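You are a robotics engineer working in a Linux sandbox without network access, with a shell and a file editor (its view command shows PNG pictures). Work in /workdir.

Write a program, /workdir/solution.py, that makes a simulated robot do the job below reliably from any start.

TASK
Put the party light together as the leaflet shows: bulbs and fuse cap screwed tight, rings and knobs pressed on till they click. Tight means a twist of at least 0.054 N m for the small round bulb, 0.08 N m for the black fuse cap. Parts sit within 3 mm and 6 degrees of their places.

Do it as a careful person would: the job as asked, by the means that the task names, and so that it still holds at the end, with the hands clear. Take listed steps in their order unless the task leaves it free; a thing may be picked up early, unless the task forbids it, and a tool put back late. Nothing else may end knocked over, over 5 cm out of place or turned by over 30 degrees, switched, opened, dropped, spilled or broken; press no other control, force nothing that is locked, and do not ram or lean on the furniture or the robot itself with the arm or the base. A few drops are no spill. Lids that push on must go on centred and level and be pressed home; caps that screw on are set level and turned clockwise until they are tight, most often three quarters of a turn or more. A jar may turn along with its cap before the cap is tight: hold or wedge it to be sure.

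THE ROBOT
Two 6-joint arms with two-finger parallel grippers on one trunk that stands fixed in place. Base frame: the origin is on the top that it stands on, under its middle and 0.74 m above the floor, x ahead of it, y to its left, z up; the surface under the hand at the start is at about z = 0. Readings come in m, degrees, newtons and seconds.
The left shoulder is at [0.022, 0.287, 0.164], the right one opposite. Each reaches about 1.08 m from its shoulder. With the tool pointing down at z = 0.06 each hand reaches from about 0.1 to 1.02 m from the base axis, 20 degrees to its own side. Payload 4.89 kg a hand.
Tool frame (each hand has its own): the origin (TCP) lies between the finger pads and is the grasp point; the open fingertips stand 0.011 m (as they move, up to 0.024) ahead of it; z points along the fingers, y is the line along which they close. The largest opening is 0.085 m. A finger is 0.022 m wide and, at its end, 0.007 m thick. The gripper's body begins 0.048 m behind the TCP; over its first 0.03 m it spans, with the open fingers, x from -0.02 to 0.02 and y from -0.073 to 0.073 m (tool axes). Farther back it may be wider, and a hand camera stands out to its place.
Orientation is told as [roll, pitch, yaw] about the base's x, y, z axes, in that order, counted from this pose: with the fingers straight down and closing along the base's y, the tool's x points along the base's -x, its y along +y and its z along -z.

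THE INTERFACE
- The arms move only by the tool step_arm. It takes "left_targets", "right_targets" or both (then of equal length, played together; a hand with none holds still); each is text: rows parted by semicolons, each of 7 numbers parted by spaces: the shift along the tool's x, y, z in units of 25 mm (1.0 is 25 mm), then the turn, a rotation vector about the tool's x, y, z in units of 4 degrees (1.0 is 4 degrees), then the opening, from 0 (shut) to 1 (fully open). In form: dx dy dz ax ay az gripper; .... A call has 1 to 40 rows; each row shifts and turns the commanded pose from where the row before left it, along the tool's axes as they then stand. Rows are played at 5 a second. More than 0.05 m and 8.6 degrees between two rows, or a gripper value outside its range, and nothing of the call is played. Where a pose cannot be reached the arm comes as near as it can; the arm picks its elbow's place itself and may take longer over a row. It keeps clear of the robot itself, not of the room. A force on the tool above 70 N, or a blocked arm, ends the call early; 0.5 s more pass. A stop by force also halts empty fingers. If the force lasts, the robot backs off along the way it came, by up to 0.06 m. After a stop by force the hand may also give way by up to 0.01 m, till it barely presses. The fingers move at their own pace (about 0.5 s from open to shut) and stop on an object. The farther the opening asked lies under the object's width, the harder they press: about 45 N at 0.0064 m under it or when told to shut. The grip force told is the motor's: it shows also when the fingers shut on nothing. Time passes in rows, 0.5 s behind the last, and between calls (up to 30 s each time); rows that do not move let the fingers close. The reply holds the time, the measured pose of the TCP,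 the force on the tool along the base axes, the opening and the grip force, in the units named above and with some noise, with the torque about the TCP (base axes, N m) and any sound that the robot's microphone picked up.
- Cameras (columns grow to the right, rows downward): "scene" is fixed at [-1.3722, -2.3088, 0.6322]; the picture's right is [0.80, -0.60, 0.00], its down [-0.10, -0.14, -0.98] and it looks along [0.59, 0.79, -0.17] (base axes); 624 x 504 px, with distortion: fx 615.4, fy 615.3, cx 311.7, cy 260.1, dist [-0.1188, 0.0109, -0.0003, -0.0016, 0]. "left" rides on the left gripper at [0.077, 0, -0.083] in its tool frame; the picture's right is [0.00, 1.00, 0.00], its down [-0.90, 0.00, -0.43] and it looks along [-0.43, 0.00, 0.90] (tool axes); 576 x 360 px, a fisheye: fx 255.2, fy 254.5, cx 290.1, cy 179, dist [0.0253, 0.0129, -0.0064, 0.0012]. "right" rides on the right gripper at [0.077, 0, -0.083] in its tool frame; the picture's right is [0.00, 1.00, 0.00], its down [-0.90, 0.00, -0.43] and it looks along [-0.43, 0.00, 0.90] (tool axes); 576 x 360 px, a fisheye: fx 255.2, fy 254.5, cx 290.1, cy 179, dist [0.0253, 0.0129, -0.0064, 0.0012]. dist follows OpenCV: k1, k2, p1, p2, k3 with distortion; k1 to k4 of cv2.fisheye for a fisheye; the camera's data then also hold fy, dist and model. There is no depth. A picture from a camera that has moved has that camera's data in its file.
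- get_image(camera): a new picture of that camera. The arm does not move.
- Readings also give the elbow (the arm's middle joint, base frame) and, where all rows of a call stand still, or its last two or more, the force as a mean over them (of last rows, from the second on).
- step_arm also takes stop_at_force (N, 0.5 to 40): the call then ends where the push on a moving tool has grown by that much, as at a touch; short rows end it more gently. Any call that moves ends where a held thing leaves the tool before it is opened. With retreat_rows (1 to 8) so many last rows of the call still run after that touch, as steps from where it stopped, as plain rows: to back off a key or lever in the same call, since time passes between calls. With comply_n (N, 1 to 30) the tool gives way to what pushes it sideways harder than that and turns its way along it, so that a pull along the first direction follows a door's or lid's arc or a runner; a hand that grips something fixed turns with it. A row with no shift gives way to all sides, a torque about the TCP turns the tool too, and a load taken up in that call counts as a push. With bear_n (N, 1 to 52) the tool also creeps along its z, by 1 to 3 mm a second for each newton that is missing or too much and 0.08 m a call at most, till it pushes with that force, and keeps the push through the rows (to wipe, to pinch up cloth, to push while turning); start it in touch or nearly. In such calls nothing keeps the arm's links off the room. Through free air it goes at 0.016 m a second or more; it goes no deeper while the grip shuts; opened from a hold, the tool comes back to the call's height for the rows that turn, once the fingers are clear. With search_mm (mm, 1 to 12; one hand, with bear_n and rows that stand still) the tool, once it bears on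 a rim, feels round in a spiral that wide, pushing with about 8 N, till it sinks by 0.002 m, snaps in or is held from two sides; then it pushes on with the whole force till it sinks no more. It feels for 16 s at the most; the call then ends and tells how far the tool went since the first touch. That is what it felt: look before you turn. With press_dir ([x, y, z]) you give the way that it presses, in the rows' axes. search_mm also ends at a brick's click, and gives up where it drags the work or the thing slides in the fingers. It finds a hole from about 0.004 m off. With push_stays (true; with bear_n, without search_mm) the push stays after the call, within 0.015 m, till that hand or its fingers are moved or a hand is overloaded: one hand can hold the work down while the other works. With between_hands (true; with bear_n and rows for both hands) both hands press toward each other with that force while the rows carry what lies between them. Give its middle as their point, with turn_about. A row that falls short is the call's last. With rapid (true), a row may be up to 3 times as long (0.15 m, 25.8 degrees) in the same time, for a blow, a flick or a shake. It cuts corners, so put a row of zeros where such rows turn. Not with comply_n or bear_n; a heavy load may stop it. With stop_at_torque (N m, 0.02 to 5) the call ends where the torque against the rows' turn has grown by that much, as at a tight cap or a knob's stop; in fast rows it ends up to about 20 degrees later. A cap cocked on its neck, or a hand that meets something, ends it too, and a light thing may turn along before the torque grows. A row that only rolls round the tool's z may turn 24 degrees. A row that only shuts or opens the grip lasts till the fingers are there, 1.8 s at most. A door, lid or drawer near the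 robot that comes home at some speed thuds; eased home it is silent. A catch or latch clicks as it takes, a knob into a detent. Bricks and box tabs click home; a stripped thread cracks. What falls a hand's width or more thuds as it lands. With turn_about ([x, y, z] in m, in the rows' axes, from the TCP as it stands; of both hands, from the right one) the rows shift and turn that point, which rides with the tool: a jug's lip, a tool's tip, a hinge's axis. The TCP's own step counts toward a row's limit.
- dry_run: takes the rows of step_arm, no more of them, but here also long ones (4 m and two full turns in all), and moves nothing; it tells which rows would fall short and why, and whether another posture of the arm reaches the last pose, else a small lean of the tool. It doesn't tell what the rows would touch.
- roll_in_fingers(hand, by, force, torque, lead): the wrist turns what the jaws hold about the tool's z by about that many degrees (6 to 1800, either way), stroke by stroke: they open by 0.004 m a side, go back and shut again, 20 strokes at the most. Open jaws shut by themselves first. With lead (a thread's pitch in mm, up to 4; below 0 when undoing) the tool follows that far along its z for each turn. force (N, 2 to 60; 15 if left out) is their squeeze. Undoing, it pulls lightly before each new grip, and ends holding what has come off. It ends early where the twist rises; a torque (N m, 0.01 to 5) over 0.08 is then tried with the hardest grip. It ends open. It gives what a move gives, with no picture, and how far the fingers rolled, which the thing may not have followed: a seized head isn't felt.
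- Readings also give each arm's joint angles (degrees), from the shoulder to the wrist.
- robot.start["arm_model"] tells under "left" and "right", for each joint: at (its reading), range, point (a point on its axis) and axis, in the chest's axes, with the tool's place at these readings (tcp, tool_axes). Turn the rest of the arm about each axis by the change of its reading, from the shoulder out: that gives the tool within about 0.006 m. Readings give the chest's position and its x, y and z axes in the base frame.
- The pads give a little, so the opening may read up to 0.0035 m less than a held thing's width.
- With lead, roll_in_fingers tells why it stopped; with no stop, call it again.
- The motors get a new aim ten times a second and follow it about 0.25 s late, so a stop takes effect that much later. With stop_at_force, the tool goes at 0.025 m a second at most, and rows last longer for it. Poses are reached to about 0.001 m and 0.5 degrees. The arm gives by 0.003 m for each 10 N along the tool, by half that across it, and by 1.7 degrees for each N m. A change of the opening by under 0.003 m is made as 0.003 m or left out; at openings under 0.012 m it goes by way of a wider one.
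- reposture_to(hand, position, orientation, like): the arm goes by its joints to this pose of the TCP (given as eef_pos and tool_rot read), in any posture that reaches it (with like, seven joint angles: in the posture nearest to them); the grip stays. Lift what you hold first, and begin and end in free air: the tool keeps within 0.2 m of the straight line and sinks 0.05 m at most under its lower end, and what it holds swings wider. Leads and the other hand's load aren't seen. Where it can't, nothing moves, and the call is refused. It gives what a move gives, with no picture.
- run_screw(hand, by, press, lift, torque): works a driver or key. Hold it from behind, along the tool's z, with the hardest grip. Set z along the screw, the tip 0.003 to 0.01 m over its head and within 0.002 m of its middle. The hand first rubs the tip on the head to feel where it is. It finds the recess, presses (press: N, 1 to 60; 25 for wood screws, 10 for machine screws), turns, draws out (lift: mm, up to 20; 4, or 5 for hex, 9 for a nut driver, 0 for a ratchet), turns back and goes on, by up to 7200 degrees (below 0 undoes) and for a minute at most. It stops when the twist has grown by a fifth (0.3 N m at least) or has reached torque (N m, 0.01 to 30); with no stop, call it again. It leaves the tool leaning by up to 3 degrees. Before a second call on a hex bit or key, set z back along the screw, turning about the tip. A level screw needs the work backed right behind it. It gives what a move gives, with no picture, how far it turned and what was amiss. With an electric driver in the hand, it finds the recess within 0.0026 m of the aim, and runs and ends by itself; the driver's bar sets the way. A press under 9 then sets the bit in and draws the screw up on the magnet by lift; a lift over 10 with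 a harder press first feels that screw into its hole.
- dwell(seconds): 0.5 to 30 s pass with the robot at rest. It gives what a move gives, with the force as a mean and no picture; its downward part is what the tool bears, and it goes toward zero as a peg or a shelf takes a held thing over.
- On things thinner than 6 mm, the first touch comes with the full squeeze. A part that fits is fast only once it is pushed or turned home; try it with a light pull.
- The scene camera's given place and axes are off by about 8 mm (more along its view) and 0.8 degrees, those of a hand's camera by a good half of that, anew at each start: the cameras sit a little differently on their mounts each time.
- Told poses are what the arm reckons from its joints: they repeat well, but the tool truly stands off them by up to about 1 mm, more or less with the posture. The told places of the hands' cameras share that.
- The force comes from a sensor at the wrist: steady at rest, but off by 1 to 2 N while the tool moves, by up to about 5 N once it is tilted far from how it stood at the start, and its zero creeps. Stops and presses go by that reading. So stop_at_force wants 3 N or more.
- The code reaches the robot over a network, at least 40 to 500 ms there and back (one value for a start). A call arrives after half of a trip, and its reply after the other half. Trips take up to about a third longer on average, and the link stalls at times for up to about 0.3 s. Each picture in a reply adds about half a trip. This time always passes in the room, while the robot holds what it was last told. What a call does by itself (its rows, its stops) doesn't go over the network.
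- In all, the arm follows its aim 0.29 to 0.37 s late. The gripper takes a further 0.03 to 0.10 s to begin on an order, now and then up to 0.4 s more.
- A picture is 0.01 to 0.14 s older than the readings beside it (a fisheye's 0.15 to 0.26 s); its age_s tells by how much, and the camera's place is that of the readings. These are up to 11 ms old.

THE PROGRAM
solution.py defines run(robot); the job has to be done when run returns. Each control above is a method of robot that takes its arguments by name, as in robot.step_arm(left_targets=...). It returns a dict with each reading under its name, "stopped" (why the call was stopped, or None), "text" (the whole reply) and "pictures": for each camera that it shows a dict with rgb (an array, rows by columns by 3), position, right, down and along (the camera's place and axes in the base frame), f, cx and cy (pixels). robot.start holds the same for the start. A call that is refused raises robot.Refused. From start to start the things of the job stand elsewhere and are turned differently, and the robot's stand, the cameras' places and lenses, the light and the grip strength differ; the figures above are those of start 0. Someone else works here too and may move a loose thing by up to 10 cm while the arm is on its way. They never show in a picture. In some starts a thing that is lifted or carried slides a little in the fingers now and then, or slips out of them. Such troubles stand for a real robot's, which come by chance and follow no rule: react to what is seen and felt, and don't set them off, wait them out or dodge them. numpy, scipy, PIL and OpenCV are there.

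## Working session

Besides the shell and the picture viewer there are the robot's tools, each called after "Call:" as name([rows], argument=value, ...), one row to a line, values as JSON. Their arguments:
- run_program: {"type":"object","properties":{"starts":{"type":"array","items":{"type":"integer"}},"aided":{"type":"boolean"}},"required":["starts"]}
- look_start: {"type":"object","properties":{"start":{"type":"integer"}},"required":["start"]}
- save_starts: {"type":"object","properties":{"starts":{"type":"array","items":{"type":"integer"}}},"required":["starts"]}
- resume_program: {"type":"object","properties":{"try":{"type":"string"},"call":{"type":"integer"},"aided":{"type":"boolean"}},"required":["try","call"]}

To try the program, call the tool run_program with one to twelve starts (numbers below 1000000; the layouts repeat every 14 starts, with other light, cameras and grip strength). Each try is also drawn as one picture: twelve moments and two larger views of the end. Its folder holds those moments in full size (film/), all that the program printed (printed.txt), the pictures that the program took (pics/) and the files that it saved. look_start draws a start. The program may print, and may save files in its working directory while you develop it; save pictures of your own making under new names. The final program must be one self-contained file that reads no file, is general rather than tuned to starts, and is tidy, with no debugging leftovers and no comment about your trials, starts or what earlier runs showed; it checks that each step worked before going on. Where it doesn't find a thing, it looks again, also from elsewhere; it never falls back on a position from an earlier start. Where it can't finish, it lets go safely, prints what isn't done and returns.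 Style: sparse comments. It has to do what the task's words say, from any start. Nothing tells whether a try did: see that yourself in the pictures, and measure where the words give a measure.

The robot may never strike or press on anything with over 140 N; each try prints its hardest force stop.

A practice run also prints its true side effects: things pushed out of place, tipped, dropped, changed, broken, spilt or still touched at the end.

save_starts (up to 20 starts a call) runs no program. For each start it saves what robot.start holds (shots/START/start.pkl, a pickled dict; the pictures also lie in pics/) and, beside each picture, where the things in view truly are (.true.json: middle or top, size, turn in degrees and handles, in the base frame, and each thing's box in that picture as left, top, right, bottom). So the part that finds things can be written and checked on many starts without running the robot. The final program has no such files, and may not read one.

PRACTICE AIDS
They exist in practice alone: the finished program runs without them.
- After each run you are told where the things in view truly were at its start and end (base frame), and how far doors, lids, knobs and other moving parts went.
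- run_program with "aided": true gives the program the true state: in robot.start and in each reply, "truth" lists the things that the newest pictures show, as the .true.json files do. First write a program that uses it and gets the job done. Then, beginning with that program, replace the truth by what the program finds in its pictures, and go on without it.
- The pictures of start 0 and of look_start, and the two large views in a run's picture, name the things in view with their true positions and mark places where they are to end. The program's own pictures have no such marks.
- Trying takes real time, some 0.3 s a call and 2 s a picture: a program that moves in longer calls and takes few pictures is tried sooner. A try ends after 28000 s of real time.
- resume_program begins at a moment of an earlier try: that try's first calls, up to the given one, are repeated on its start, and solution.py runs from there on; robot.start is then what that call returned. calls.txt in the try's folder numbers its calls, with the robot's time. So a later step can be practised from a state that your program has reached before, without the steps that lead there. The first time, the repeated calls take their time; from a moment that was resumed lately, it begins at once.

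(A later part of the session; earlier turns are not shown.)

```bash
cd /workdir; python3 tmp/summ.py 032 . 520 | awk '/^# 032_start164/{s=1;next} /^#/{s=0} !s'
```

```text
# 032_start161
== bulb red t=336.1 call 137 take bulb [0.304 -0.178 0.012] left (0, 40) seat (-60,) down 3.6 felt 4.4 felt 0.5 seen [-0.1 -0.1] 0.64 rolled 1084.0 T z 46.7
== bulb yellow t=490.8 call 166 take bulb [0.344 -0.497 0.012] left (-15, 33) take bulb [0.39 -0.393 0.012] right (0, 40) seat (-60,) down 0.4 seen [0.1 0.2] 0.61 rolled 1060.0 None z 47.9 rolled 9.0 T z 48.1
== bulb blue t=819.9 call 240 S take bulb [0.032 -0.203 0.012] left (0, 40) seat (-150,) down 3.0 felt 0.3 seen [-0.5 -0.1] 0.59 rolled 1050.0 None z 47.4 rolled 19.0 T z 47.4
== ring blue t=1355.0 call 437 take ring [0.035 -0.094 0.] right (75, 0) glance [] take ring [0.113 -0.139 0.] right (60, 0) seat (-180,) down 0.0 seen [-0.8 0.2] 0.49 touch z 35.1 press 30 True z 34.1
# 032_start162
== knob None t=1393.5 call 487 take knob [0.063 -0.089 0.] right (60, 0) seat (-30,) down 9.2 felt 8.3 felt -0.0 seen [-1.1 0.3] 0.84 touch z 44.9 press 30 False z 44.4 press 42 True z 43.4
# 032_start163
== reflector green t=243.8 call 97 S take reflector [0.171 0.385 0.] right (165, -15) seat (-15,) down 5.0 felt 0.1 seen [-0. -0.1] 0.59
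== reflector blue t=315.9 call 120 S take reflector [0.11 0.232 0.] right (75, 0) seat (-45,) down 0.0 seen [0.5 0.4] 0.59
== bulb yellow t=524.7 call 171 take bulb [0.068 0.086 0.012] left (0, 0) lay down at [0.15 -0.05 0.031] axis [-0.49 -0.85 0.22] tool [-0. -0. -1.] take bulb [0.15 -0.05 0.012] left (0, 40) seat (15,) down 3.9 felt -0.1 seen [-2.4 -0.3] 0.61 rolled 1049.0 T z 48.1
== bulb green t=703.4 call 215 take bulb [0.338 -0.264 0.012] right (0, 40) seat (-15,) down 3.6 felt 1.9 felt 0.9 seen [-0.6 0.1] 0.61 rolled 1050.0 None z 47.5 rolled 78.0 T z 46.6
# 032_start165
# 032_start166
== reflector blue t=344.4 call 120 S take reflector [0.338 0.361 0.] left (30, 0) seat (-45,) down 12.1 felt -0.1 seen [-0.8 -0.5] 0.53
== bulb red t=406.4 call 143 take bulb [0.091 -0.29 0.012] left (0, -15) lay down at [0.15 -0.067 0.031] axis [0. -0.97 0.22] tool [0. -0.26 -0.97] take bulb [0.15 -0.07 0.012] left (0, 40) seat (45,) down 2.8 felt -0.1 seen [-2.5 -1.1] 0.50 rolled 1068.0 T z 47.9
== bulb green t=701.6 call 213 take bulb [0.461 -0.007 0.012] right (0, 0) lay down at [0.43 -0.15 0.03] axis [0.85 -0.48 0.22] tool [0. 0. -1.] take bulb [0.43 -0.15 0.012] right (-15, 33) seat (-15,) down 2.8 felt -0.3 seen [0.3 -0.1] 0.65 rolled 1050.0 None z 47.0 rolled 18.0 T z 47.5
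# 032_start167
== reflector blue t=286.4 call 114 S take reflector [0.175 0.168 0.] left (-15, 0) glance [] take reflector [0.131 0.198 0.] right (75, 0) seat (-45,) down 10.9 felt -0.2 seen [-0.4 1.] 0.56
== bulb blue t=786.8 call 227 take bulb [0.151 -0.034 0.012] right (0, 33) seat (-60,) down 0.1 seen [0.4 -1.5] 0.45 seen [-0.6 0.1] 0.65 rolled 1050.0 None z 48.8 rolled 19.0 T z 48.5
# 032_start168
== bulb yellow t=422.4 call 161 take bulb [0.344 -0.239 0.012] right (180, 0) lay down at [0.49 -0.33 0.03] axis [-0. 0.97 0.22] tool [0. -0. -1.] take bulb [0.49 -0.33 0.012] right (0, 33) seat (45,) down 4.0 felt -0.6 seen [-2.5 -1.4] 0.73 rolled 1060.0 None z 47.0 rolled 9.0 T z 47.5
== bulb blue t=706.8 call 234 S take bulb [0.153 -0.531 0.012] right (0, 40) seat (-45,) down -0.0 seen [-1.6 1.4] 0.67 rolled 1040.0 None z 48.8 rolled 29.0 T z 47.8
== dome green t=941.7 call 305 take green dome [0.192 0.347 0.] right (105, 0) take green dome [0.192 0.348 0.] right (120, 0) seat (-30,) down -0.3 seen [-0. 0.7] 0.82
== dome blue t=1019.0 call 335 take blue dome [0.311 0.266 0.] left (0, 0) glance [] take blue dome [0.235 0.205 0.] left (-15, 0) seat (-45,) down -0.5 seen [0.4 0.5] 0.61
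== ring blue t=1257.9 call 447 take ring [0.043 -0.302 0.] right (105, 40) SWUNG 55 [1. -1. -2.] lay down at [0.487 -0.345 0.051] axis [-0.5 0.87 -0.] tool [-0.04 0.07 -1.] recognised ring [0.487 -0.312 0.006] [0. 0. 1.] 0.36 take ring [0.487 -0.312 0.] right (135, 0) seat (-45,) down 40.7 felt 34.6 felt 13.1 SWUNG 20 [-1. 1. -6.] lay down at [0.143 -0.09 0.027] axis [0. -0. 1.] tool [0.34 -0. -0.94] recognised ring [0.152 -0.091 0.006] [0. 0. -1.] 0.61 take ring [0.152 -0.091 0.013] right (-165, 60) lay down at [0
# 032_start169
== bulb blue t=863.4 call 222 take bulb [0.597 -0.155 0.012] right (0, 12) lay down at [0.452 -0.21 0.03] axis [0.97 0. 0.22] tool [-0.21 -0. -0.98] take bulb [0.45 -0.21 0.012] right (0, 33) seat (30,) down 3.5 felt 0.4 seen [1.1 -0.3] 0.58 rolled 1040.0 None z 47.2 rolled 19.0 T z 46.8
# 032_start170
== bulb yellow t=417.1 call 162 take bulb [0.357 -0.28 0.012] right (195, 0) lay down at [0.43 -0.31 0.031] axis [-0.2 0.95 0.22] tool [-0. -0. -1.] take bulb [0.43 -0.31 0.012] right (0, 40) seat (45,) down 0.6 seen [-0.8 -0.] 0.73 rolled 1060.0 None z 47.8 rolled 8.0 T z 47.5
== bulb green t=576.7 call 205 take bulb [0.554 -0.322 0.012] right (180, 12) lay down at [0.491 -0.392 0.031] axis [-0.48 0.85 0.22] tool [-0.1 0.18 -0.98] take bulb [0.49 -0.39 0.012] right (0, 40) seat (-15,) down 3.1 felt 1.4 seen [-0.6 -0.4] 0.52 rolled 1050.0 None z 47.6 rolled 19.0 T z 47.8
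== ring blue t=1244.6 call 440 take ring [0.133 -0.567 0.] right (-45, 25) glance [] take ring [0.063 -0.538 0.] right (-75, 40) seat (-45,) down 2.9 seen [-1.1 0.9] 0.41 touch z 35.3 press 30 True z 33.9
== cap None t=1371.6 call 497 take cap [0.331 -0.536 0.] right (-15, 0) seat (45,) down 1.1 seen [0. 0.4] 0.35 rolled 1040.0 None z 44.7 rolled 29.0 T z 44.6
# 032_start172
== bulb red t=356.3 call 141 take bulb [0.44 -0.063 0.012] right (0, 0) lay down at [0.43 -0.09 0.03] axis [0.85 -0.48 0.22] tool [-0. 0. -1.] take bulb [0.43 -0.09 0.012] right (0, 40) seat (45,) down 3.8 felt 0.2 seen [-1.5 -0.7] 0.70 rolled 1050.0 None z 48.3 rolled 18.0 T z 48.1
== bulb yellow t=523.6 call 185 take bulb [0.428 0.149 0.012] left (195, 12) lay down at [0.429 -0.092 0.031] axis [0.25 0.94 0.22] tool [0.05 0.19 -0.98] take bulb [0.43 -0.09 0.012] right (0, 40) seat (45,) down 4.0 felt 0.3 seen [-1.1 -0.3] 0.64 rolled 1040.0 None z 48.6 rolled 28.0 T z 48.6
== cap None t=1512.7 call 501 take cap [0.049 -0.208 0.] right (75, 12) seat (30,) down 0.9 seen [-0.2 -0.1] 0.39 rolled 1050.0 None z 44.2 rolled 18.0 T z 43.9
# 032_start173
== reflector blue t=252.6 call 114 take reflector [0.146 0.317 0.] right (120, 0) seat (-45,) down -3.2 seen [-0.6 1.] 0.66
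== bulb green t=601.6 call 193 take bulb [0.348 -0.335 0.012] left (0, 40) seat (-45,) down 3.3 felt -9.5 seen [-2.7 -0.7] 0.17 seen [-0.9 -0.2] 0.63 rolled 1060.0 None z 47.9 rolled 8.0 T z 47.8
== bulb blue t=765.8 call 230 S take bulb [0.093 -0.003 0.012] left (0, 33) seat (-60,) down 2.8 felt -1.1 seen [-1.2 1.3] 0.63 rolled 1050.0 None z 47.2 rolled 18.0 T z 47.4
```

```bash
cd /workdir; awk '/^== knob None t=1897/,0' runs/032_start164/notes.txt | grep -v '^   case\|^   \[.*stopped in' | cut -c1-170 | grep -v '   search\| pic .*looks_at' | head -150; cat tmp/rv.py | head -40; cat tmp/pl.py
```

```text
== knob None t=1897.0 call 616
   dry left [ 69.3    0.85   0.03  -2.48  75.2  -80.37] [-160.07    0.48    0.3     0.     89.88   -0.13] left hand would fall short: row 37, 38, 39, 40 (row 37: the arm 
   dry left [ 69.3    0.85   0.03  -2.48  75.2  -80.37] [-160.07    0.48    0.3     0.     89.88   -0.13] left hand would fall short: row 37, 38, 39, 40 (row 37: the arm 
   dry left [ 66.49   0.84   0.03   3.95  65.29 -99.37] [-160.07    0.48    0.3     0.     89.88   -0.13] left hand would fall short: row 39, 40 (row 39: the arm would me
   dry left [ 66.49   0.84   0.03   3.95  65.29 -99.37] [-160.07    0.48    0.3     0.     89.88   -0.13] left hand would fall short: row 39, 40 (row 39: the arm would me
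   dry left [ 66.46   0.84   0.03  -3.    65.17 -82.88] [-160.07    0.48    0.3     0.     89.88   -0.13] left hand would fall short: row 39, 40 (row 39: the arm would me
   dry left [ 66.46   0.84   0.03  -3.    65.17 -82.88] [-160.07    0.48    0.3     0.     89.88   -0.13] left hand would fall short: row 39, 40 (row 39: the arm would me
   dry left [62.3   0.82  0.03 -1.93 50.04 93.01] [-160.07    0.48    0.3     0.     89.88   -0.13] left hand would fall short: row 37, 38, 39, 40 (row 37: the arm would 
   dry left [62.3   0.82  0.03 -1.93 50.04 93.01] [-160.07    0.48    0.3     0.     89.88   -0.13] left hand would fall short: row 37, 38, 39, 40 (row 37: the arm would 
   dry left [ 66.94   0.84   0.03  -9.88  66.92 -66.03] [-160.07    0.48    0.3     0.     89.88   -0.13] left hand would fall short: row 36, 37, 38, 39, 40 (row 36: the 
   dry left [ 66.94   0.84   0.03  -9.88  66.92 -66.03] [-160.07    0.48    0.3     0.     89.88   -0.13] left hand would fall short: row 36, 37, 38, 39, 40 (row 36: the 
   dry right [-33.13   0.12   0.03  35.1  110.57 -26.56] [-130.06    0.38    0.3     0.03   89.94   -0.12] right hand would fall short: row 34, 35 (row 34: the arm would 
   dry right [-33.13   0.12   0.03  35.1  110.57 -26.56] [-130.06    0.38    0.3     0.03   89.94   -0.12] right hand would fall short: row 35, 36 (row 35: the arm would 
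   dry right [-33.13   0.12   0.03  35.1  110.57 -26.56] [-130.06    0.38    0.3     0.03   89.94   -0.12] right hand would fall short: row 39, 40 (row 39: the arm would 
   dry right [-33.13   0.12   0.03  35.1  110.57 -26.56] [-130.06    0.38    0.3     0.03   89.94   -0.12] right hand would fall short: row 35, 36 (row 35: the arm would 
   dry left [ 69.65   0.85   0.03  -6.38  76.39 -64.59] [-160.07    0.48    0.3     0.     89.88   -0.13] left hand would fall short: row 36, 37, 38, 39, 40 (row 36: the 
   dry left [ 69.65   0.85   0.03  -6.38  76.39 -64.59] [-160.07    0.48    0.3     0.     89.88   -0.13] left hand would fall short: row 36, 37, 38, 39, 40 (row 36: the 
   dry left [ 62.86   0.82   0.03 -14.43  52.28 112.81] [-160.07    0.48    0.3     0.     89.88   -0.13] left hand would fall short: row 36, 37, 38, 39, 40 (row 36: the 
   dry left [ 62.86   0.82   0.03 -14.43  52.28 112.81] [-160.07    0.48    0.3     0.     89.88   -0.13] left hand would fall short: row 36, 37, 38, 39, 40 (row 36: the 
   dry left [ 64.31   0.82   0.03 -25.32  57.93 131.7 ] [-160.07    0.48    0.3     0.     89.88   -0.13] left hand would fall short: row 36, 37, 38, 39, 40 (row 36: the 
   dry left [ 64.31   0.82   0.03 -25.32  57.93 131.7 ] [-160.07    0.48    0.3     0.     89.88   -0.13] left hand would fall short: row 36, 37, 38, 39, 40 (row 36: the 
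   dry left [ 69.27   0.85   0.03   1.53  75.08 -95.93] [-160.07    0.48    0.3     0.     89.88   -0.13] left hand would fall short: row 37, 38, 39, 40 (row 37: the arm 
   dry left [ 69.27   0.85   0.03   1.53  75.08 -95.93] [-160.07    0.48    0.3     0.     89.88   -0.13] left hand would fall short: row 37, 38, 39, 40 (row 37: the arm 
   dry left [ 69.3    0.85   0.03  -2.48  75.2  -80.37] [-160.07    0.48    0.3     0.     89.88   -0.13] left hand would fall short: row 37, 38, 39, 40 (row 37: the arm 
   dry left [ 69.3    0.85   0.03  -2.48  75.2  -80.37] [-160.07    0.48    0.3     0.     89.88   -0.13] left hand would fall short: row 37, 38, 39, 40 (row 37: the arm 
   dry left [ 66.49   0.84   0.03   3.95  65.29 -99.37] [-160.07    0.48    0.3     0.     89.88   -0.13] left hand would fall short: row 39, 40 (row 39: the arm would me
   dry left [ 66.49   0.84   0.03   3.95  65.29 -99.37] [-160.07    0.48    0.3     0.     89.88   -0.13] left hand would fall short: row 39, 40 (row 39: the arm would me
   dry left [ 66.46   0.84   0.03  -3.    65.17 -82.88] [-160.07    0.48    0.3     0.     89.88   -0.13] left hand would fall short: row 39, 40 (row 39: the arm would me
   dry left [ 66.46   0.84   0.03  -3.    65.17 -82.88] [-160.07    0.48    0.3     0.     89.88   -0.13] left hand would fall short: row 39, 40 (row 39: the arm would me
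   dry left [62.3   0.82  0.03 -1.93 50.04 93.01] [-160.07    0.48    0.3     0.     89.88   -0.13] left hand would fall short: row 37, 38, 39, 40 (row 37: the arm would 
   dry left [62.3   0.82  0.03 -1.93 50.04 93.01] [-160.07    0.48    0.3     0.     89.88   -0.13] left hand would fall short: row 37, 38, 39, 40 (row 37: the arm would 
   dry left [ 66.94   0.84   0.03  -9.88  66.92 -66.03] [-160.07    0.48    0.3     0.     89.88   -0.13] left hand would fall short: row 36, 37, 38, 39, 40 (row 36: the 
   dry left [ 66.94   0.84   0.03  -9.88  66.92 -66.03] [-160.07    0.48    0.3     0.     89.88   -0.13] left hand would fall short: row 36, 37, 38, 39, 40 (row 36: the 
   dry right [-33.13   0.12   0.03  35.1  110.57 -26.56] [-130.06    0.38    0.3     0.03   89.94   -0.12] right hand would fall short: row 34, 35 (row 34: the arm would 
   dry right [-33.13   0.12   0.03  35.1  110.57 -26.56] [-130.06    0.38    0.3     0.03   89.94   -0.12] right hand would fall short: row 35, 36 (row 35: the arm would 
   dry right [-33.13   0.12   0.03  35.1  110.57 -26.56] [-130.06    0.38    0.3     0.03   89.94   -0.12] right hand would fall short: row 39, 40 (row 39: the arm would 
   dry right [-33.13   0.12   0.03  35.1  110.57 -26.56] [-130.06    0.38    0.3     0.03   89.94   -0.12] right hand would fall short: row 35, 36 (row 35: the arm would 
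   dry left [ 69.65   0.85   0.03  -6.38  76.39 -64.59] [-160.07    0.48    0.3     0.     89.88   -0.13] left hand would fall short: row 36, 37, 38, 39, 40 (row 36: the 
   dry left [ 69.65   0.85   0.03  -6.38  76.39 -64.59] [-160.07    0.48    0.3     0.     89.88   -0.13] left hand would fall short: row 36, 37, 38, 39, 40 (row 36: the 
   dry left [ 62.86   0.82   0.03 -14.43  52.28 112.81] [-160.07    0.48    0.3     0.     89.88   -0.13] left hand would fall short: row 36, 37, 38, 39, 40 (row 36: the 
   dry left [ 62.86   0.82   0.03 -14.43  52.28 112.81] [-160.07    0.48    0.3     0.     89.88   -0.13] left hand would fall short: row 36, 37, 38, 39, 40 (row 36: the 
   dry left [ 64.31   0.82   0.03 -25.32  57.93 131.7 ] [-160.07    0.48    0.3     0.     89.88   -0.13] left hand would fall short: row 36, 37, 38, 39, 40 (row 36: the 
   dry left [ 64.31   0.82   0.03 -25.32  57.93 131.7 ] [-160.07    0.48    0.3     0.     89.88   -0.13] left hand would fall short: row 36, 37, 38, 39, 40 (row 36: the 
   no way to knob [ 0.17373565 -0.44283721  0.        ]
   dry left [ 69.27   0.85   0.03   1.53  75.08 -95.93] [-160.07    0.48    0.3     0.     89.88   -0.13] left hand would fall short: row 37, 38, 39, 40 (row 37: the arm 
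   dry left [ 69.27   0.85   0.03   1.53  75.08 -95.93] [-160.07    0.48    0.3     0.     89.88   -0.13] left hand would fall short: row 37, 38, 39, 40 (row 37: the arm 
   dry left [ 69.3    0.85   0.03  -2.48  75.2  -80.37] [-160.07    0.48    0.3     0.     89.88   -0.13] left hand would fall short: row 37, 38, 39, 40 (row 37: the arm 
   dry left [ 69.3    0.85   0.03  -2.48  75.2  -80.37] [-160.07    0.48    0.3     0.     89.88   -0.13] left hand would fall short: row 37, 38, 39, 40 (row 37: the arm 
   dry left [ 66.49   0.84   0.03   3.95  65.29 -99.37] [-160.07    0.48    0.3     0.     89.88   -0.13] left hand would fall short: row 39, 40 (row 39: the arm would me
   dry left [ 66.49   0.84   0.03   3.95  65.29 -99.37] [-160.07    0.48    0.3     0.     89.88   -0.13] left hand would fall short: row 39, 40 (row 39: the arm would me
   dry left [ 66.46   0.84   0.03  -3.    65.17 -82.88] [-160.07    0.48    0.3     0.     89.88   -0.13] left hand would fall short: row 39, 40 (row 39: the arm would me
   dry left [ 66.46   0.84   0.03  -3.    65.17 -82.88] [-160.07    0.48    0.3     0.     89.88   -0.13] left hand would fall short: row 39, 40 (row 39: the arm would me
   dry left [62.3   0.82  0.03 -1.93 50.04 93.01] [-160.07    0.48    0.3     0.     89.88   -0.13] left hand would fall short: row 37, 38, 39, 40 (row 37: the arm would 
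   dry left [62.3   0.82  0.03 -1.93 50.04 93.01] [-160.07    0.48    0.3     0.     89.88   -0.13] left hand would fall short: row 37, 38, 39, 40 (row 37: the arm would 
   dry right [-33.13   0.12   0.03  35.1  110.57 -26.56] [-130.06    0.38    0.3     0.03   89.94   -0.12] right hand would fall short: row 34, 35 (row 34: the arm would 
   dry right [-33.13   0.12   0.03  35.1  110.57 -26.56] [-130.06    0.38    0.3     0.03   89.94   -0.12] right hand would fall short: row 35, 36 (row 35: the arm would 
   dry right [-33.13   0.12   0.03  35.1  110.57 -26.56] [-130.06    0.38    0.3     0.03   89.94   -0.12] right hand would fall short: row 39, 40 (row 39: the arm would 
   dry right [-33.13   0.12   0.03  35.1  110.57 -26.56] [-130.06    0.38    0.3     0.03   89.94   -0.12] right hand would fall short: row 35, 36 (row 35: the arm would 
   dry left [ 66.94   0.84   0.03  -9.88  66.92 -66.03] [-160.07    0.48    0.3     0.     89.88   -0.13] left hand would fall short: row 36, 37, 38, 39, 40 (row 36: the 
   dry left [ 66.94   0.84   0.03  -9.88  66.92 -66.03] [-160.07    0.48    0.3     0.     89.88   -0.13] left hand would fall short: row 36, 37, 38, 39, 40 (row 36: the 
   dry left [ 69.65   0.85   0.03  -6.38  76.39 -64.59] [-160.07    0.48    0.3     0.     89.88   -0.13] left hand would fall short: row 36, 37, 38, 39, 40 (row 36: the 
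   dry left [ 69.65   0.85   0.03  -6.38  76.39 -64.59] [-160.07    0.48    0.3     0.     89.88   -0.13] left hand would fall short: row 36, 37, 38, 39, 40 (row 36: the 
   dry left [ 62.86   0.82   0.03 -14.43  52.28 112.81] [-160.07    0.48    0.3     0.     89.88   -0.13] left hand would fall short: row 36, 37, 38, 39, 40 (row 36: the 
   dry left [ 62.86   0.82   0.03 -14.43  52.28 112.81] [-160.07    0.48    0.3     0.     89.88   -0.13] left hand would fall short: row 36, 37, 38, 39, 40 (row 36: the 
   dry left [ 64.31   0.82   0.03 -25.32  57.93 131.7 ] [-160.07    0.48    0.3     0.     89.88   -0.13] left hand would fall short: row 36, 37, 38, 39, 40 (row 36: the 
   dry left [ 64.31   0.82   0.03 -25.32  57.93 131.7 ] [-160.07    0.48    0.3     0.     89.88   -0.13] left hand would fall short: row 36, 37, 38, 39, 40 (row 36: the 
   dry left [ 69.27   0.85   0.03   1.53  75.08 -95.93] [-160.07    0.48    0.3     0.     89.88   -0.13] left hand would fall short: row 37, 38, 39, 40 (row 37: the arm 
   dry left [ 69.27   0.85   0.03   1.53  75.08 -95.93] [-160.07    0.48    0.3     0.     89.88   -0.13] left hand would fall short: row 37, 38, 39, 40 (row 37: the arm 
   dry left [ 69.3    0.85   0.03  -2.48  75.2  -80.37] [-160.07    0.48    0.3     0.     89.88   -0.13] left hand would fall short: row 37, 38, 39, 40 (row 37: the arm 
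   dry left [ 69.3    0.85   0.03  -2.48  75.2  -80.37] [-160.07    0.48    0.3     0.     89.88   -0.13] left hand would fall short: row 37, 38, 39, 40 (row 37: the arm 
   dry left [ 66.49   0.84   0.03   3.95  65.29 -99.37] [-160.07    0.48    0.3     0.     89.88   -0.13] left hand would fall short: row 39, 40 (row 39: the arm would me
   dry left [ 66.49   0.84   0.03   3.95  65.29 -99.37] [-160.07    0.48    0.3     0.     89.88   -0.13] left hand would fall short: row 39, 40 (row 39: the arm would me
   dry left [ 66.46   0.84   0.03  -3.    65.17 -82.88] [-160.07    0.48    0.3     0.     89.88   -0.13] left hand would fall short: row 39, 40 (row 39: the arm would me
   dry left [ 66.46   0.84   0.03  -3.    65.17 -82.88] [-160.07    0.48    0.3     0.     89.88   -0.13] left hand would fall short: row 39, 40 (row 39: the arm would me
   dry left [62.3   0.82  0.03 -1.93 50.04 93.01] [-160.07    0.48    0.3     0.     89.88   -0.13] left hand would fall short: row 37, 38, 39, 40 (row 37: the arm would 
   dry left [62.3   0.82  0.03 -1.93 50.04 93.01] [-160.07    0.48    0.3     0.     89.88   -0.13] left hand would fall short: row 37, 38, 39, 40 (row 37: the arm would 
   dry right [-33.13   0.12   0.03  35.1  110.57 -26.56] [-130.06    0.38    0.3     0.03   89.94   -0.12] right hand would fall short: row 34, 35 (row 34: the arm would 
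   dry right [-33.13   0.12   0.03  35.1  110.57 -26.56] [-130.06    0.38    0.3     0.03   89.94   -0.12] right hand would fall short: row 35, 36 (row 35: the arm would 
   dry right [-33.13   0.12   0.03  35.1  110.57 -26.56] [-130.06    0.38    0.3     0.03   89.94   -0.12] right hand would fall short: row 39, 40 (row 39: the arm would 
   dry right [-33.13   0.12   0.03  35.1  110.57 -26.56] [-130.06    0.38    0.3     0.03   89.94   -0.12] right hand would fall short: row 35, 36 (row 35: the arm would 
   dry left [ 66.94   0.84   0.03  -9.88  66.92 -66.03] [-160.07    0.48    0.3     0.     89.88   -0.13] left hand would fall short: row 36, 37, 38, 39, 40 (row 36: the 
   dry left [ 66.94   0.84   0.03  -9.88  66.92 -66.03] [-160.07    0.48    0.3     0.     89.88   -0.13] left hand would fall short: row 36, 37, 38, 39, 40 (row 36: the 
   dry left [ 69.65   0.85   0.03  -6.38  76.39 -64.59] [-160.07    0.48    0.3     0.     89.88   -0.13] left hand would fall short: row 36, 37, 38, 39, 40 (row 36: the 
   dry left [ 69.65   0.85   0.03  -6.38  76.39 -64.59] [-160.07    0.48    0.3     0.     89.88   -0.13] left hand would fall short: row 36, 37, 38, 39, 40 (row 36: the 
   dry left [ 62.86   0.82   0.03 -14.43  52.28 112.81] [-160.07    0.48    0.3     0.     89.88   -0.13] left hand would fall short: row 36, 37, 38, 39, 40 (row 36: the 
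   dry left [ 62.86   0.82   0.03 -14.43  52.28 112.81] [-160.07    0.48    0.3     0.     89.88   -0.13] left hand would fall short: row 36, 37, 38, 39, 40 (row 36: the 
   dry left [ 64.31   0.82   0.03 -25.32  57.93 131.7 ] [-160.07    0.48    0.3     0.     89.88   -0.13] left hand would fall short: row 36, 37, 38, 39, 40 (row 36: the 
   dry left [ 64.31   0.82   0.03 -25.32  57.93 131.7 ] [-160.07    0.48    0.3     0.     89.88   -0.13] left hand would fall short: row 36, 37, 38, 39, 40 (row 36: the 
   no way to knob [ 0.17373565 -0.44283721  0.        ]
   dry left [ 69.26   0.85   0.03   1.54  75.08 -95.94] [-159.77    0.48    0.3     0.1    90.      0.13] left hand would fall short: row 37, 38, 39, 40 (row 37: the arm 
   dry left [ 69.26   0.85   0.03   1.54  75.08 -95.94] [-159.77    0.48    0.3     0.1    90.      0.13] left hand would fall short: row 37, 38, 39, 40 (row 37: the arm 
   dry left [ 69.29   0.85   0.03  -2.48  75.2  -80.39] [-159.77    0.48    0.3     0.1    90.      0.13] left hand would fall short: row 37, 38, 39, 40 (row 37: the arm 
   dry left [ 69.29   0.85   0.03  -2.48  75.2  -80.39] [-159.77    0.48    0.3     0.1    90.      0.13] left hand would fall short: row 37, 38, 39, 40 (row 37: the arm 
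   dry left [ 66.48   0.84   0.03   3.95  65.29 -99.39] [-160.      0.48    0.3     0.03   90.     -0.03] left hand would fall short: row 39, 40 (row 39: the arm would me
   dry left [ 66.48   0.84   0.03   3.95  65.29 -99.39] [-160.      0.48    0.3     0.03   90.     -0.03] left hand would fall short: row 39, 40 (row 39: the arm would me
   dry left [ 66.44   0.83   0.03  -3.    65.17 -82.9 ] [-160.      0.48    0.3     0.03   90.     -0.03] left hand would fall short: row 8, 9 (row 8: the arm would meet 
   dry left [ 66.44   0.83   0.03  -3.    65.17 -82.9 ] [-160.      0.48    0.3     0.03   90.     -0.03] left hand would fall short: row 34, 35 (row 34: the arm would me
   dry left [ 66.44   0.83   0.03  -3.    65.17 -82.9 ] [-160.      0.48    0.3     0.03   90.     -0.03] left hand would fall short: row 26, 27 (row 26: the arm would me
   dry left [ 66.44   0.83   0.03  -3.    65.17 -82.9 ] [-160.      0.48    0.3     0.03   90.     -0.03] left hand would fall short: row 34, 35 (row 34: the arm would me
   dry left [62.55  0.82  0.03 10.26 51.12 73.92] [-159.99    0.48    0.3     0.03   90.     -0.02] left hand would fall short: row 9, 10, 11, 12, 13, 14, 15, 16, 17, 18,
   dry left [62.55  0.82  0.03 10.26 51.12 73.92] [-159.99    0.48    0.3     0.03   90.     -0.02] left hand would fall short: row 39, 40 (row 39: the arm would meet the
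   dry left [62.55  0.82  0.03 10.26 51.12 73.92] [-159.99    0.48    0.3     0.03   90.     -0.02] left hand would fall short: row 39, 40 (row 39: the arm would meet the
   dry left [62.28  0.82  0.03 -1.91 50.04 92.98] [-159.99    0.48    0.3     0.03   90.     -0.02] left hand would fall short: row 9, 10, 11, 12, 13, 14, 15, 16, 17, 18,
   dry left [62.28  0.82  0.03 -1.91 50.04 92.98] [-159.99    0.48    0.3     0.03   90.     -0.02] left hand would fall short: row 39, 40 (row 39: the arm would meet the
   dry left [62.28  0.82  0.03 -1.91 50.04 92.98] [-159.99    0.48    0.3     0.03   90.     -0.02] left hand would fall short: row 39, 40 (row 39: the arm would meet the
   dry left [ 69.64   0.85   0.03  -6.37  76.39 -64.6 ] [-160.05    0.48    0.3     0.2    89.8    -0.15] left hand would fall short: row 36, 37, 38, 39, 40 (row 36: the 
   dry left [ 69.64   0.85   0.03  -6.37  76.39 -64.6 ] [-160.05    0.48    0.3     0.2    89.8    -0.15] left hand would fall short: row 36, 37, 38, 39, 40 (row 36: the 
   dry left [ 66.93   0.84   0.03  -9.88  66.92 -66.05] [-160.05    0.48    0.3     0.2    89.8    -0.15] left hand would fall short: row 39, 40 (row 39: the arm would me
   dry left [ 66.93   0.84   0.03  -9.88  66.92 -66.05] [-160.05    0.48    0.3     0.2    89.8    -0.15] left hand would fall short: row 39, 40 (row 39: the arm would me
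   dry left [ 62.83   0.82   0.03 -14.41  52.27 112.78] [-160.05    0.48    0.3     0.2    89.8    -0.15] left hand would fall short: row 38, 39 (row 38: the arm would me
   dry left [ 62.83   0.82   0.03 -14.41  52.27 112.78] [-160.05    0.48    0.3     0.2    89.8    -0.15] left hand would fall short: row 38, 39 (row 38: the arm would me
   dry left [ 64.29   0.82   0.03 -25.3   57.92 131.68] [-160.05    0.48    0.3     0.2    89.8    -0.15] left hand would fall short: row 35, 36, 37, 38, 39 (row 35: the 
   dry left [ 64.29   0.82   0.03 -25.3   57.92 131.68] [-160.05    0.48    0.3     0.2    89.8    -0.15] left hand would fall short: row 35, 36, 37, 38, 39 (row 35: the 
   dry left [ 69.26   0.85   0.03   1.54  75.08 -95.94] [-160.05    0.48    0.3     0.2    89.8    -0.15] left hand would fall short: row 39, 40 (row 39: the arm would me
   dry left [ 69.26   0.85   0.03   1.54  75.08 -95.94] [-160.05    0.48    0.3     0.2    89.8    -0.15] left hand would fall short: row 39, 40 (row 39: the arm would me
   dry left [ 69.29   0.85   0.03  -2.48  75.2  -80.39] [-160.05    0.48    0.3     0.2    89.8    -0.15] left hand would fall short: row 36, 37, 38, 39, 40 (row 36: the 
   dry left [ 69.29   0.85   0.03  -2.48  75.2  -80.39] [-160.05    0.48    0.3     0.2    89.8    -0.15] left hand would fall short: row 36, 37, 38, 39, 40 (row 36: the 
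   dry left [ 66.48   0.84   0.03   3.95  65.29 -99.39] [-160.05    0.48    0.3     0.2    89.8    -0.15] left hand would fall short: row 39, 40 (row 39: the arm would me
   dry left [ 66.48   0.84   0.03   3.95  65.29 -99.39] [-160.05    0.48    0.3     0.2    89.8    -0.15] left hand would fall short: row 39, 40 (row 39: the arm would me
   dry left [  66.98    0.84    0.03   10.33   67.11 -115.12] [-160.05    0.48    0.3     0.2    89.8    -0.15] left hand would fall short: row 39, 40 (row 39: the arm wo
   dry left [  66.98    0.84    0.03   10.33   67.11 -115.12] [-160.05    0.48    0.3     0.2    89.8    -0.15] left hand would fall short: row 39, 40 (row 39: the arm wo
   dry left [ 66.44   0.83   0.03  -3.    65.17 -82.9 ] [-160.05    0.48    0.3     0.2    89.8    -0.15] left hand would fall short: row 39, 40 (row 39: the arm would me
   dry left [ 66.44   0.83   0.03  -3.    65.17 -82.9 ] [-160.05    0.48    0.3     0.2    89.8    -0.15] left hand would fall short: row 39, 40 (row 39: the arm would me
   dry left [62.55  0.82  0.03 10.26 51.12 73.92] [-160.05    0.48    0.3     0.2    89.8    -0.15] left hand would fall short: row 39, 40 (row 39: the arm would meet the
   dry left [62.55  0.82  0.03 10.26 51.12 73.92] [-160.05    0.48    0.3     0.2    89.8    -0.15] left hand would fall short: row 39, 40 (row 39: the arm would meet the
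   dry left [62.28  0.82  0.03 -1.91 50.04 92.98] [-160.05    0.48    0.3     0.2    89.8    -0.15] left hand would fall short: row 38, 39 (row 38: the arm would meet the
   dry left [62.28  0.82  0.03 -1.91 50.04 92.98] [-160.05    0.48    0.3     0.2    89.8    -0.15] left hand would fall short: row 38, 39 (row 38: the arm would meet the
   dry right [-32.93   0.12   0.03  35.16 110.45 -26.39] [-55.34   0.33   0.3   -0.1   89.9   -0.44] right hand would fall short: row 34, 35 (row 34: the arm would meet t
   dry right [-32.93   0.12   0.03  35.16 110.45 -26.39] [-55.34   0.33   0.3   -0.1   89.9   -0.44] right hand would fall short: row 35, 36 (row 35: the arm would meet t
   dry right [-32.93   0.12   0.03  35.16 110.45 -26.39] [-55.34   0.33   0.3   -0.1   89.9   -0.44] right hand would fall short: row 39, 40 (row 39: the arm would meet t
   dry right [-32.93   0.12   0.03  35.16 110.45 -26.39] [-55.34   0.33   0.3   -0.1   89.9   -0.44] right hand would fall short: row 35, 36 (row 35: the arm would meet t
   dry left [ 69.64   0.85   0.03  -6.37  76.39 -64.6 ] [-160.05    0.48    0.3     0.2    89.8    -0.15] left hand would fall short: row 36, 37, 38, 39, 40 (row 36: the 
   dry left [ 69.64   0.85   0.03  -6.37  76.39 -64.6 ] [-160.05    0.48    0.3     0.2    89.8    -0.15] left hand would fall short: row 36, 37, 38, 39, 40 (row 36: the 
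   dry left [ 66.93   0.84   0.03  -9.88  66.92 -66.05] [-160.05    0.48    0.3     0.2    89.8    -0.15] left hand would fall short: row 39, 40 (row 39: the arm would me
   dry left [ 66.93   0.84   0.03  -9.88  66.92 -66.05] [-160.05    0.48    0.3     0.2    89.8    -0.15] left hand would fall short: row 39, 40 (row 39: the arm would me
   dry left [ 62.83   0.82   0.03 -14.41  52.27 112.78] [-160.05    0.48    0.3     0.2    89.8    -0.15] left hand would fall short: row 38, 39 (row 38: the arm would me
   dry left [ 62.83   0.82   0.03 -14.41  52.27 112.78] [-160.05    0.48    0.3     0.2    89.8    -0.15] left hand would fall short: row 38, 39 (row 38: the arm would me
   dry left [ 64.29   0.82   0.03 -25.3   57.92 131.68] [-160.05    0.48    0.3     0.2    89.8    -0.15] left hand would fall short: row 35, 36, 37, 38, 39 (row 35: the 
   dry left [ 64.29   0.82   0.03 -25.3   57.92 131.68] [-160.05    0.48    0.3     0.2    89.8    -0.15] left hand would fall short: row 35, 36, 37, 38, 39 (row 35: the 
   no way to knob [ 0.17347267 -0.44166064  0.        ]
   dry left [ 69.26   0.85   0.03   1.54  75.08 -95.94] [-160.05    0.48    0.3     0.2    89.8    -0.15] left hand would fall short: row 39, 40 (row 39: the arm would me
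   dry left [ 69.26   0.85   0.03   1.54  75.08 -95.94] [-160.05    0.48    0.3     0.2    89.8    -0.15] left hand would fall short: row 39, 40 (row 39: the arm would me
   dry left [ 69.29   0.85   0.03  -2.48  75.2  -80.39] [-160.05    0.48    0.3     0.2    89.8    -0.15] left hand would fall short: row 36, 37, 38, 39, 40 (row 36: the 
   dry left [ 69.29   0.85   0.03  -2.48  75.2  -80.39] [-160.05    0.48    0.3     0.2    89.8    -0.15] left hand would fall short: row 36, 37, 38, 39, 40 (row 36: the 
   dry left [ 66.48   0.84   0.03   3.95  65.29 -99.39] [-160.05    0.48    0.3     0.2    89.8    -0.15] left hand would fall short: row 39, 40 (row 39: the arm would me
   dry left [ 66.48   0.84   0.03   3.95  65.29 -99.39] [-160.05    0.48    0.3     0.2    89.8    -0.15] left hand would fall short: row 39, 40 (row 39: the arm would me
   dry left [  66.98    0.84    0.03   10.33   67.11 -115.12] [-160.05    0.48    0.3     0.2    89.8    -0.15] left hand would fall short: row 39, 40 (row 39: the arm wo
   dry left [  66.98    0.84    0.03   10.33   67.11 -115.12] [-160.05    0.48    0.3     0.2    89.8    -0.15] left hand would fall short: row 39, 40 (row 39: the arm wo
   dry left [ 66.44   0.83   0.03  -3.    65.17 -82.9 ] [-160.05    0.48    0.3     0.2    89.8    -0.15] left hand would fall short: row 39, 40 (row 39: the arm would me
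   dry left [ 66.44   0.83   0.03  -3.    65.17 -82.9 ] [-160.05    0.48    0.3     0.2    89.8    -0.15] left hand would fall short: row 39, 40 (row 39: the arm would me
from dev import *
import warnings; warnings.simplefilter('ignore')
G=load('kin.py','view.py','case.py','parts.py','find.py','space.py','arm.py','world.py','plan.py','job.py'); globals().update(G)
G['note']=lambda *a:None
def kept(run):
    out=[]
    with open(glob.glob(f'/workdir/runs/{run}*/views.pkl')[0],'rb') as f:
        while True:
            try: out.append(pickle.load(f))
            except EOFError: return out
def view(k):
    p=dict(k['picture']); p['rgb']=cv2.imdecode(p['rgb'],1)
    return View(p,k['tcp'],k['mount'],k['width'],k['capsules'])
def held(k): return k['held'] and Part(*k['held']).carried(k['pose'])
def crop(v,p,parts=(),half=70,sc=2,label=''):
    u=v.project(p); x0,y0=int(u[0]-half),int(u[1]-half)
    im=cv2.getRectSubPix(np.clip(v.soft,0,255).astype(np.uint8)[...,::-1].copy(),(2*half,2*half),(x0+half-0.5,y0+half-0.5)); im=cv2.resize(im,None,fx=sc,fy=sc,interpolation=cv2.INTER_CUBIC)
    for q,col in zip(parts,((0,255,0),(0,0,255),(255,0,255))):
        pts,_,sh=q.outline(v.p)[:3]
        for w in v.project(pts[sh]): cv2.circle(im,(int(round((w[0]-x0+.5)*sc-.5)),int(round((w[1]-y0+.5)*sc-.5))),0,col,-1)
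    cv2.putText(im,label,(2,12),0,0.4,(0,255,255)); return im
def sheet(out,cols,f='m1.png'):
    out=out+[out[0]*0]*(-len(out)%cols)
    cv2.imwrite(f,np.vstack([np.hstack(out[i:i+cols]) for i in range(0,len(out),cols)]))
from t9 import *
from collections import Counter
def state(run, pic):
    K=kept(run); job,V=mapped(K); k=K[pic]; W=job.world
    W.case=k['case']; W.parts=[Part(*p) for p in k['parts']]
    n=STEPS.index(tuple(k['step'])) if k['step'] else 0
    for kind,spot,_ in STEPS[:n]: W.stacks[spot].append((SHAPES[kind].radius,FITS[kind].rest+SHAPES[kind].top))
    for arm in job.arms:
        arm.aim=arm.chain.pose(PARKING[0]); arm.parked=True
    return job,K
```

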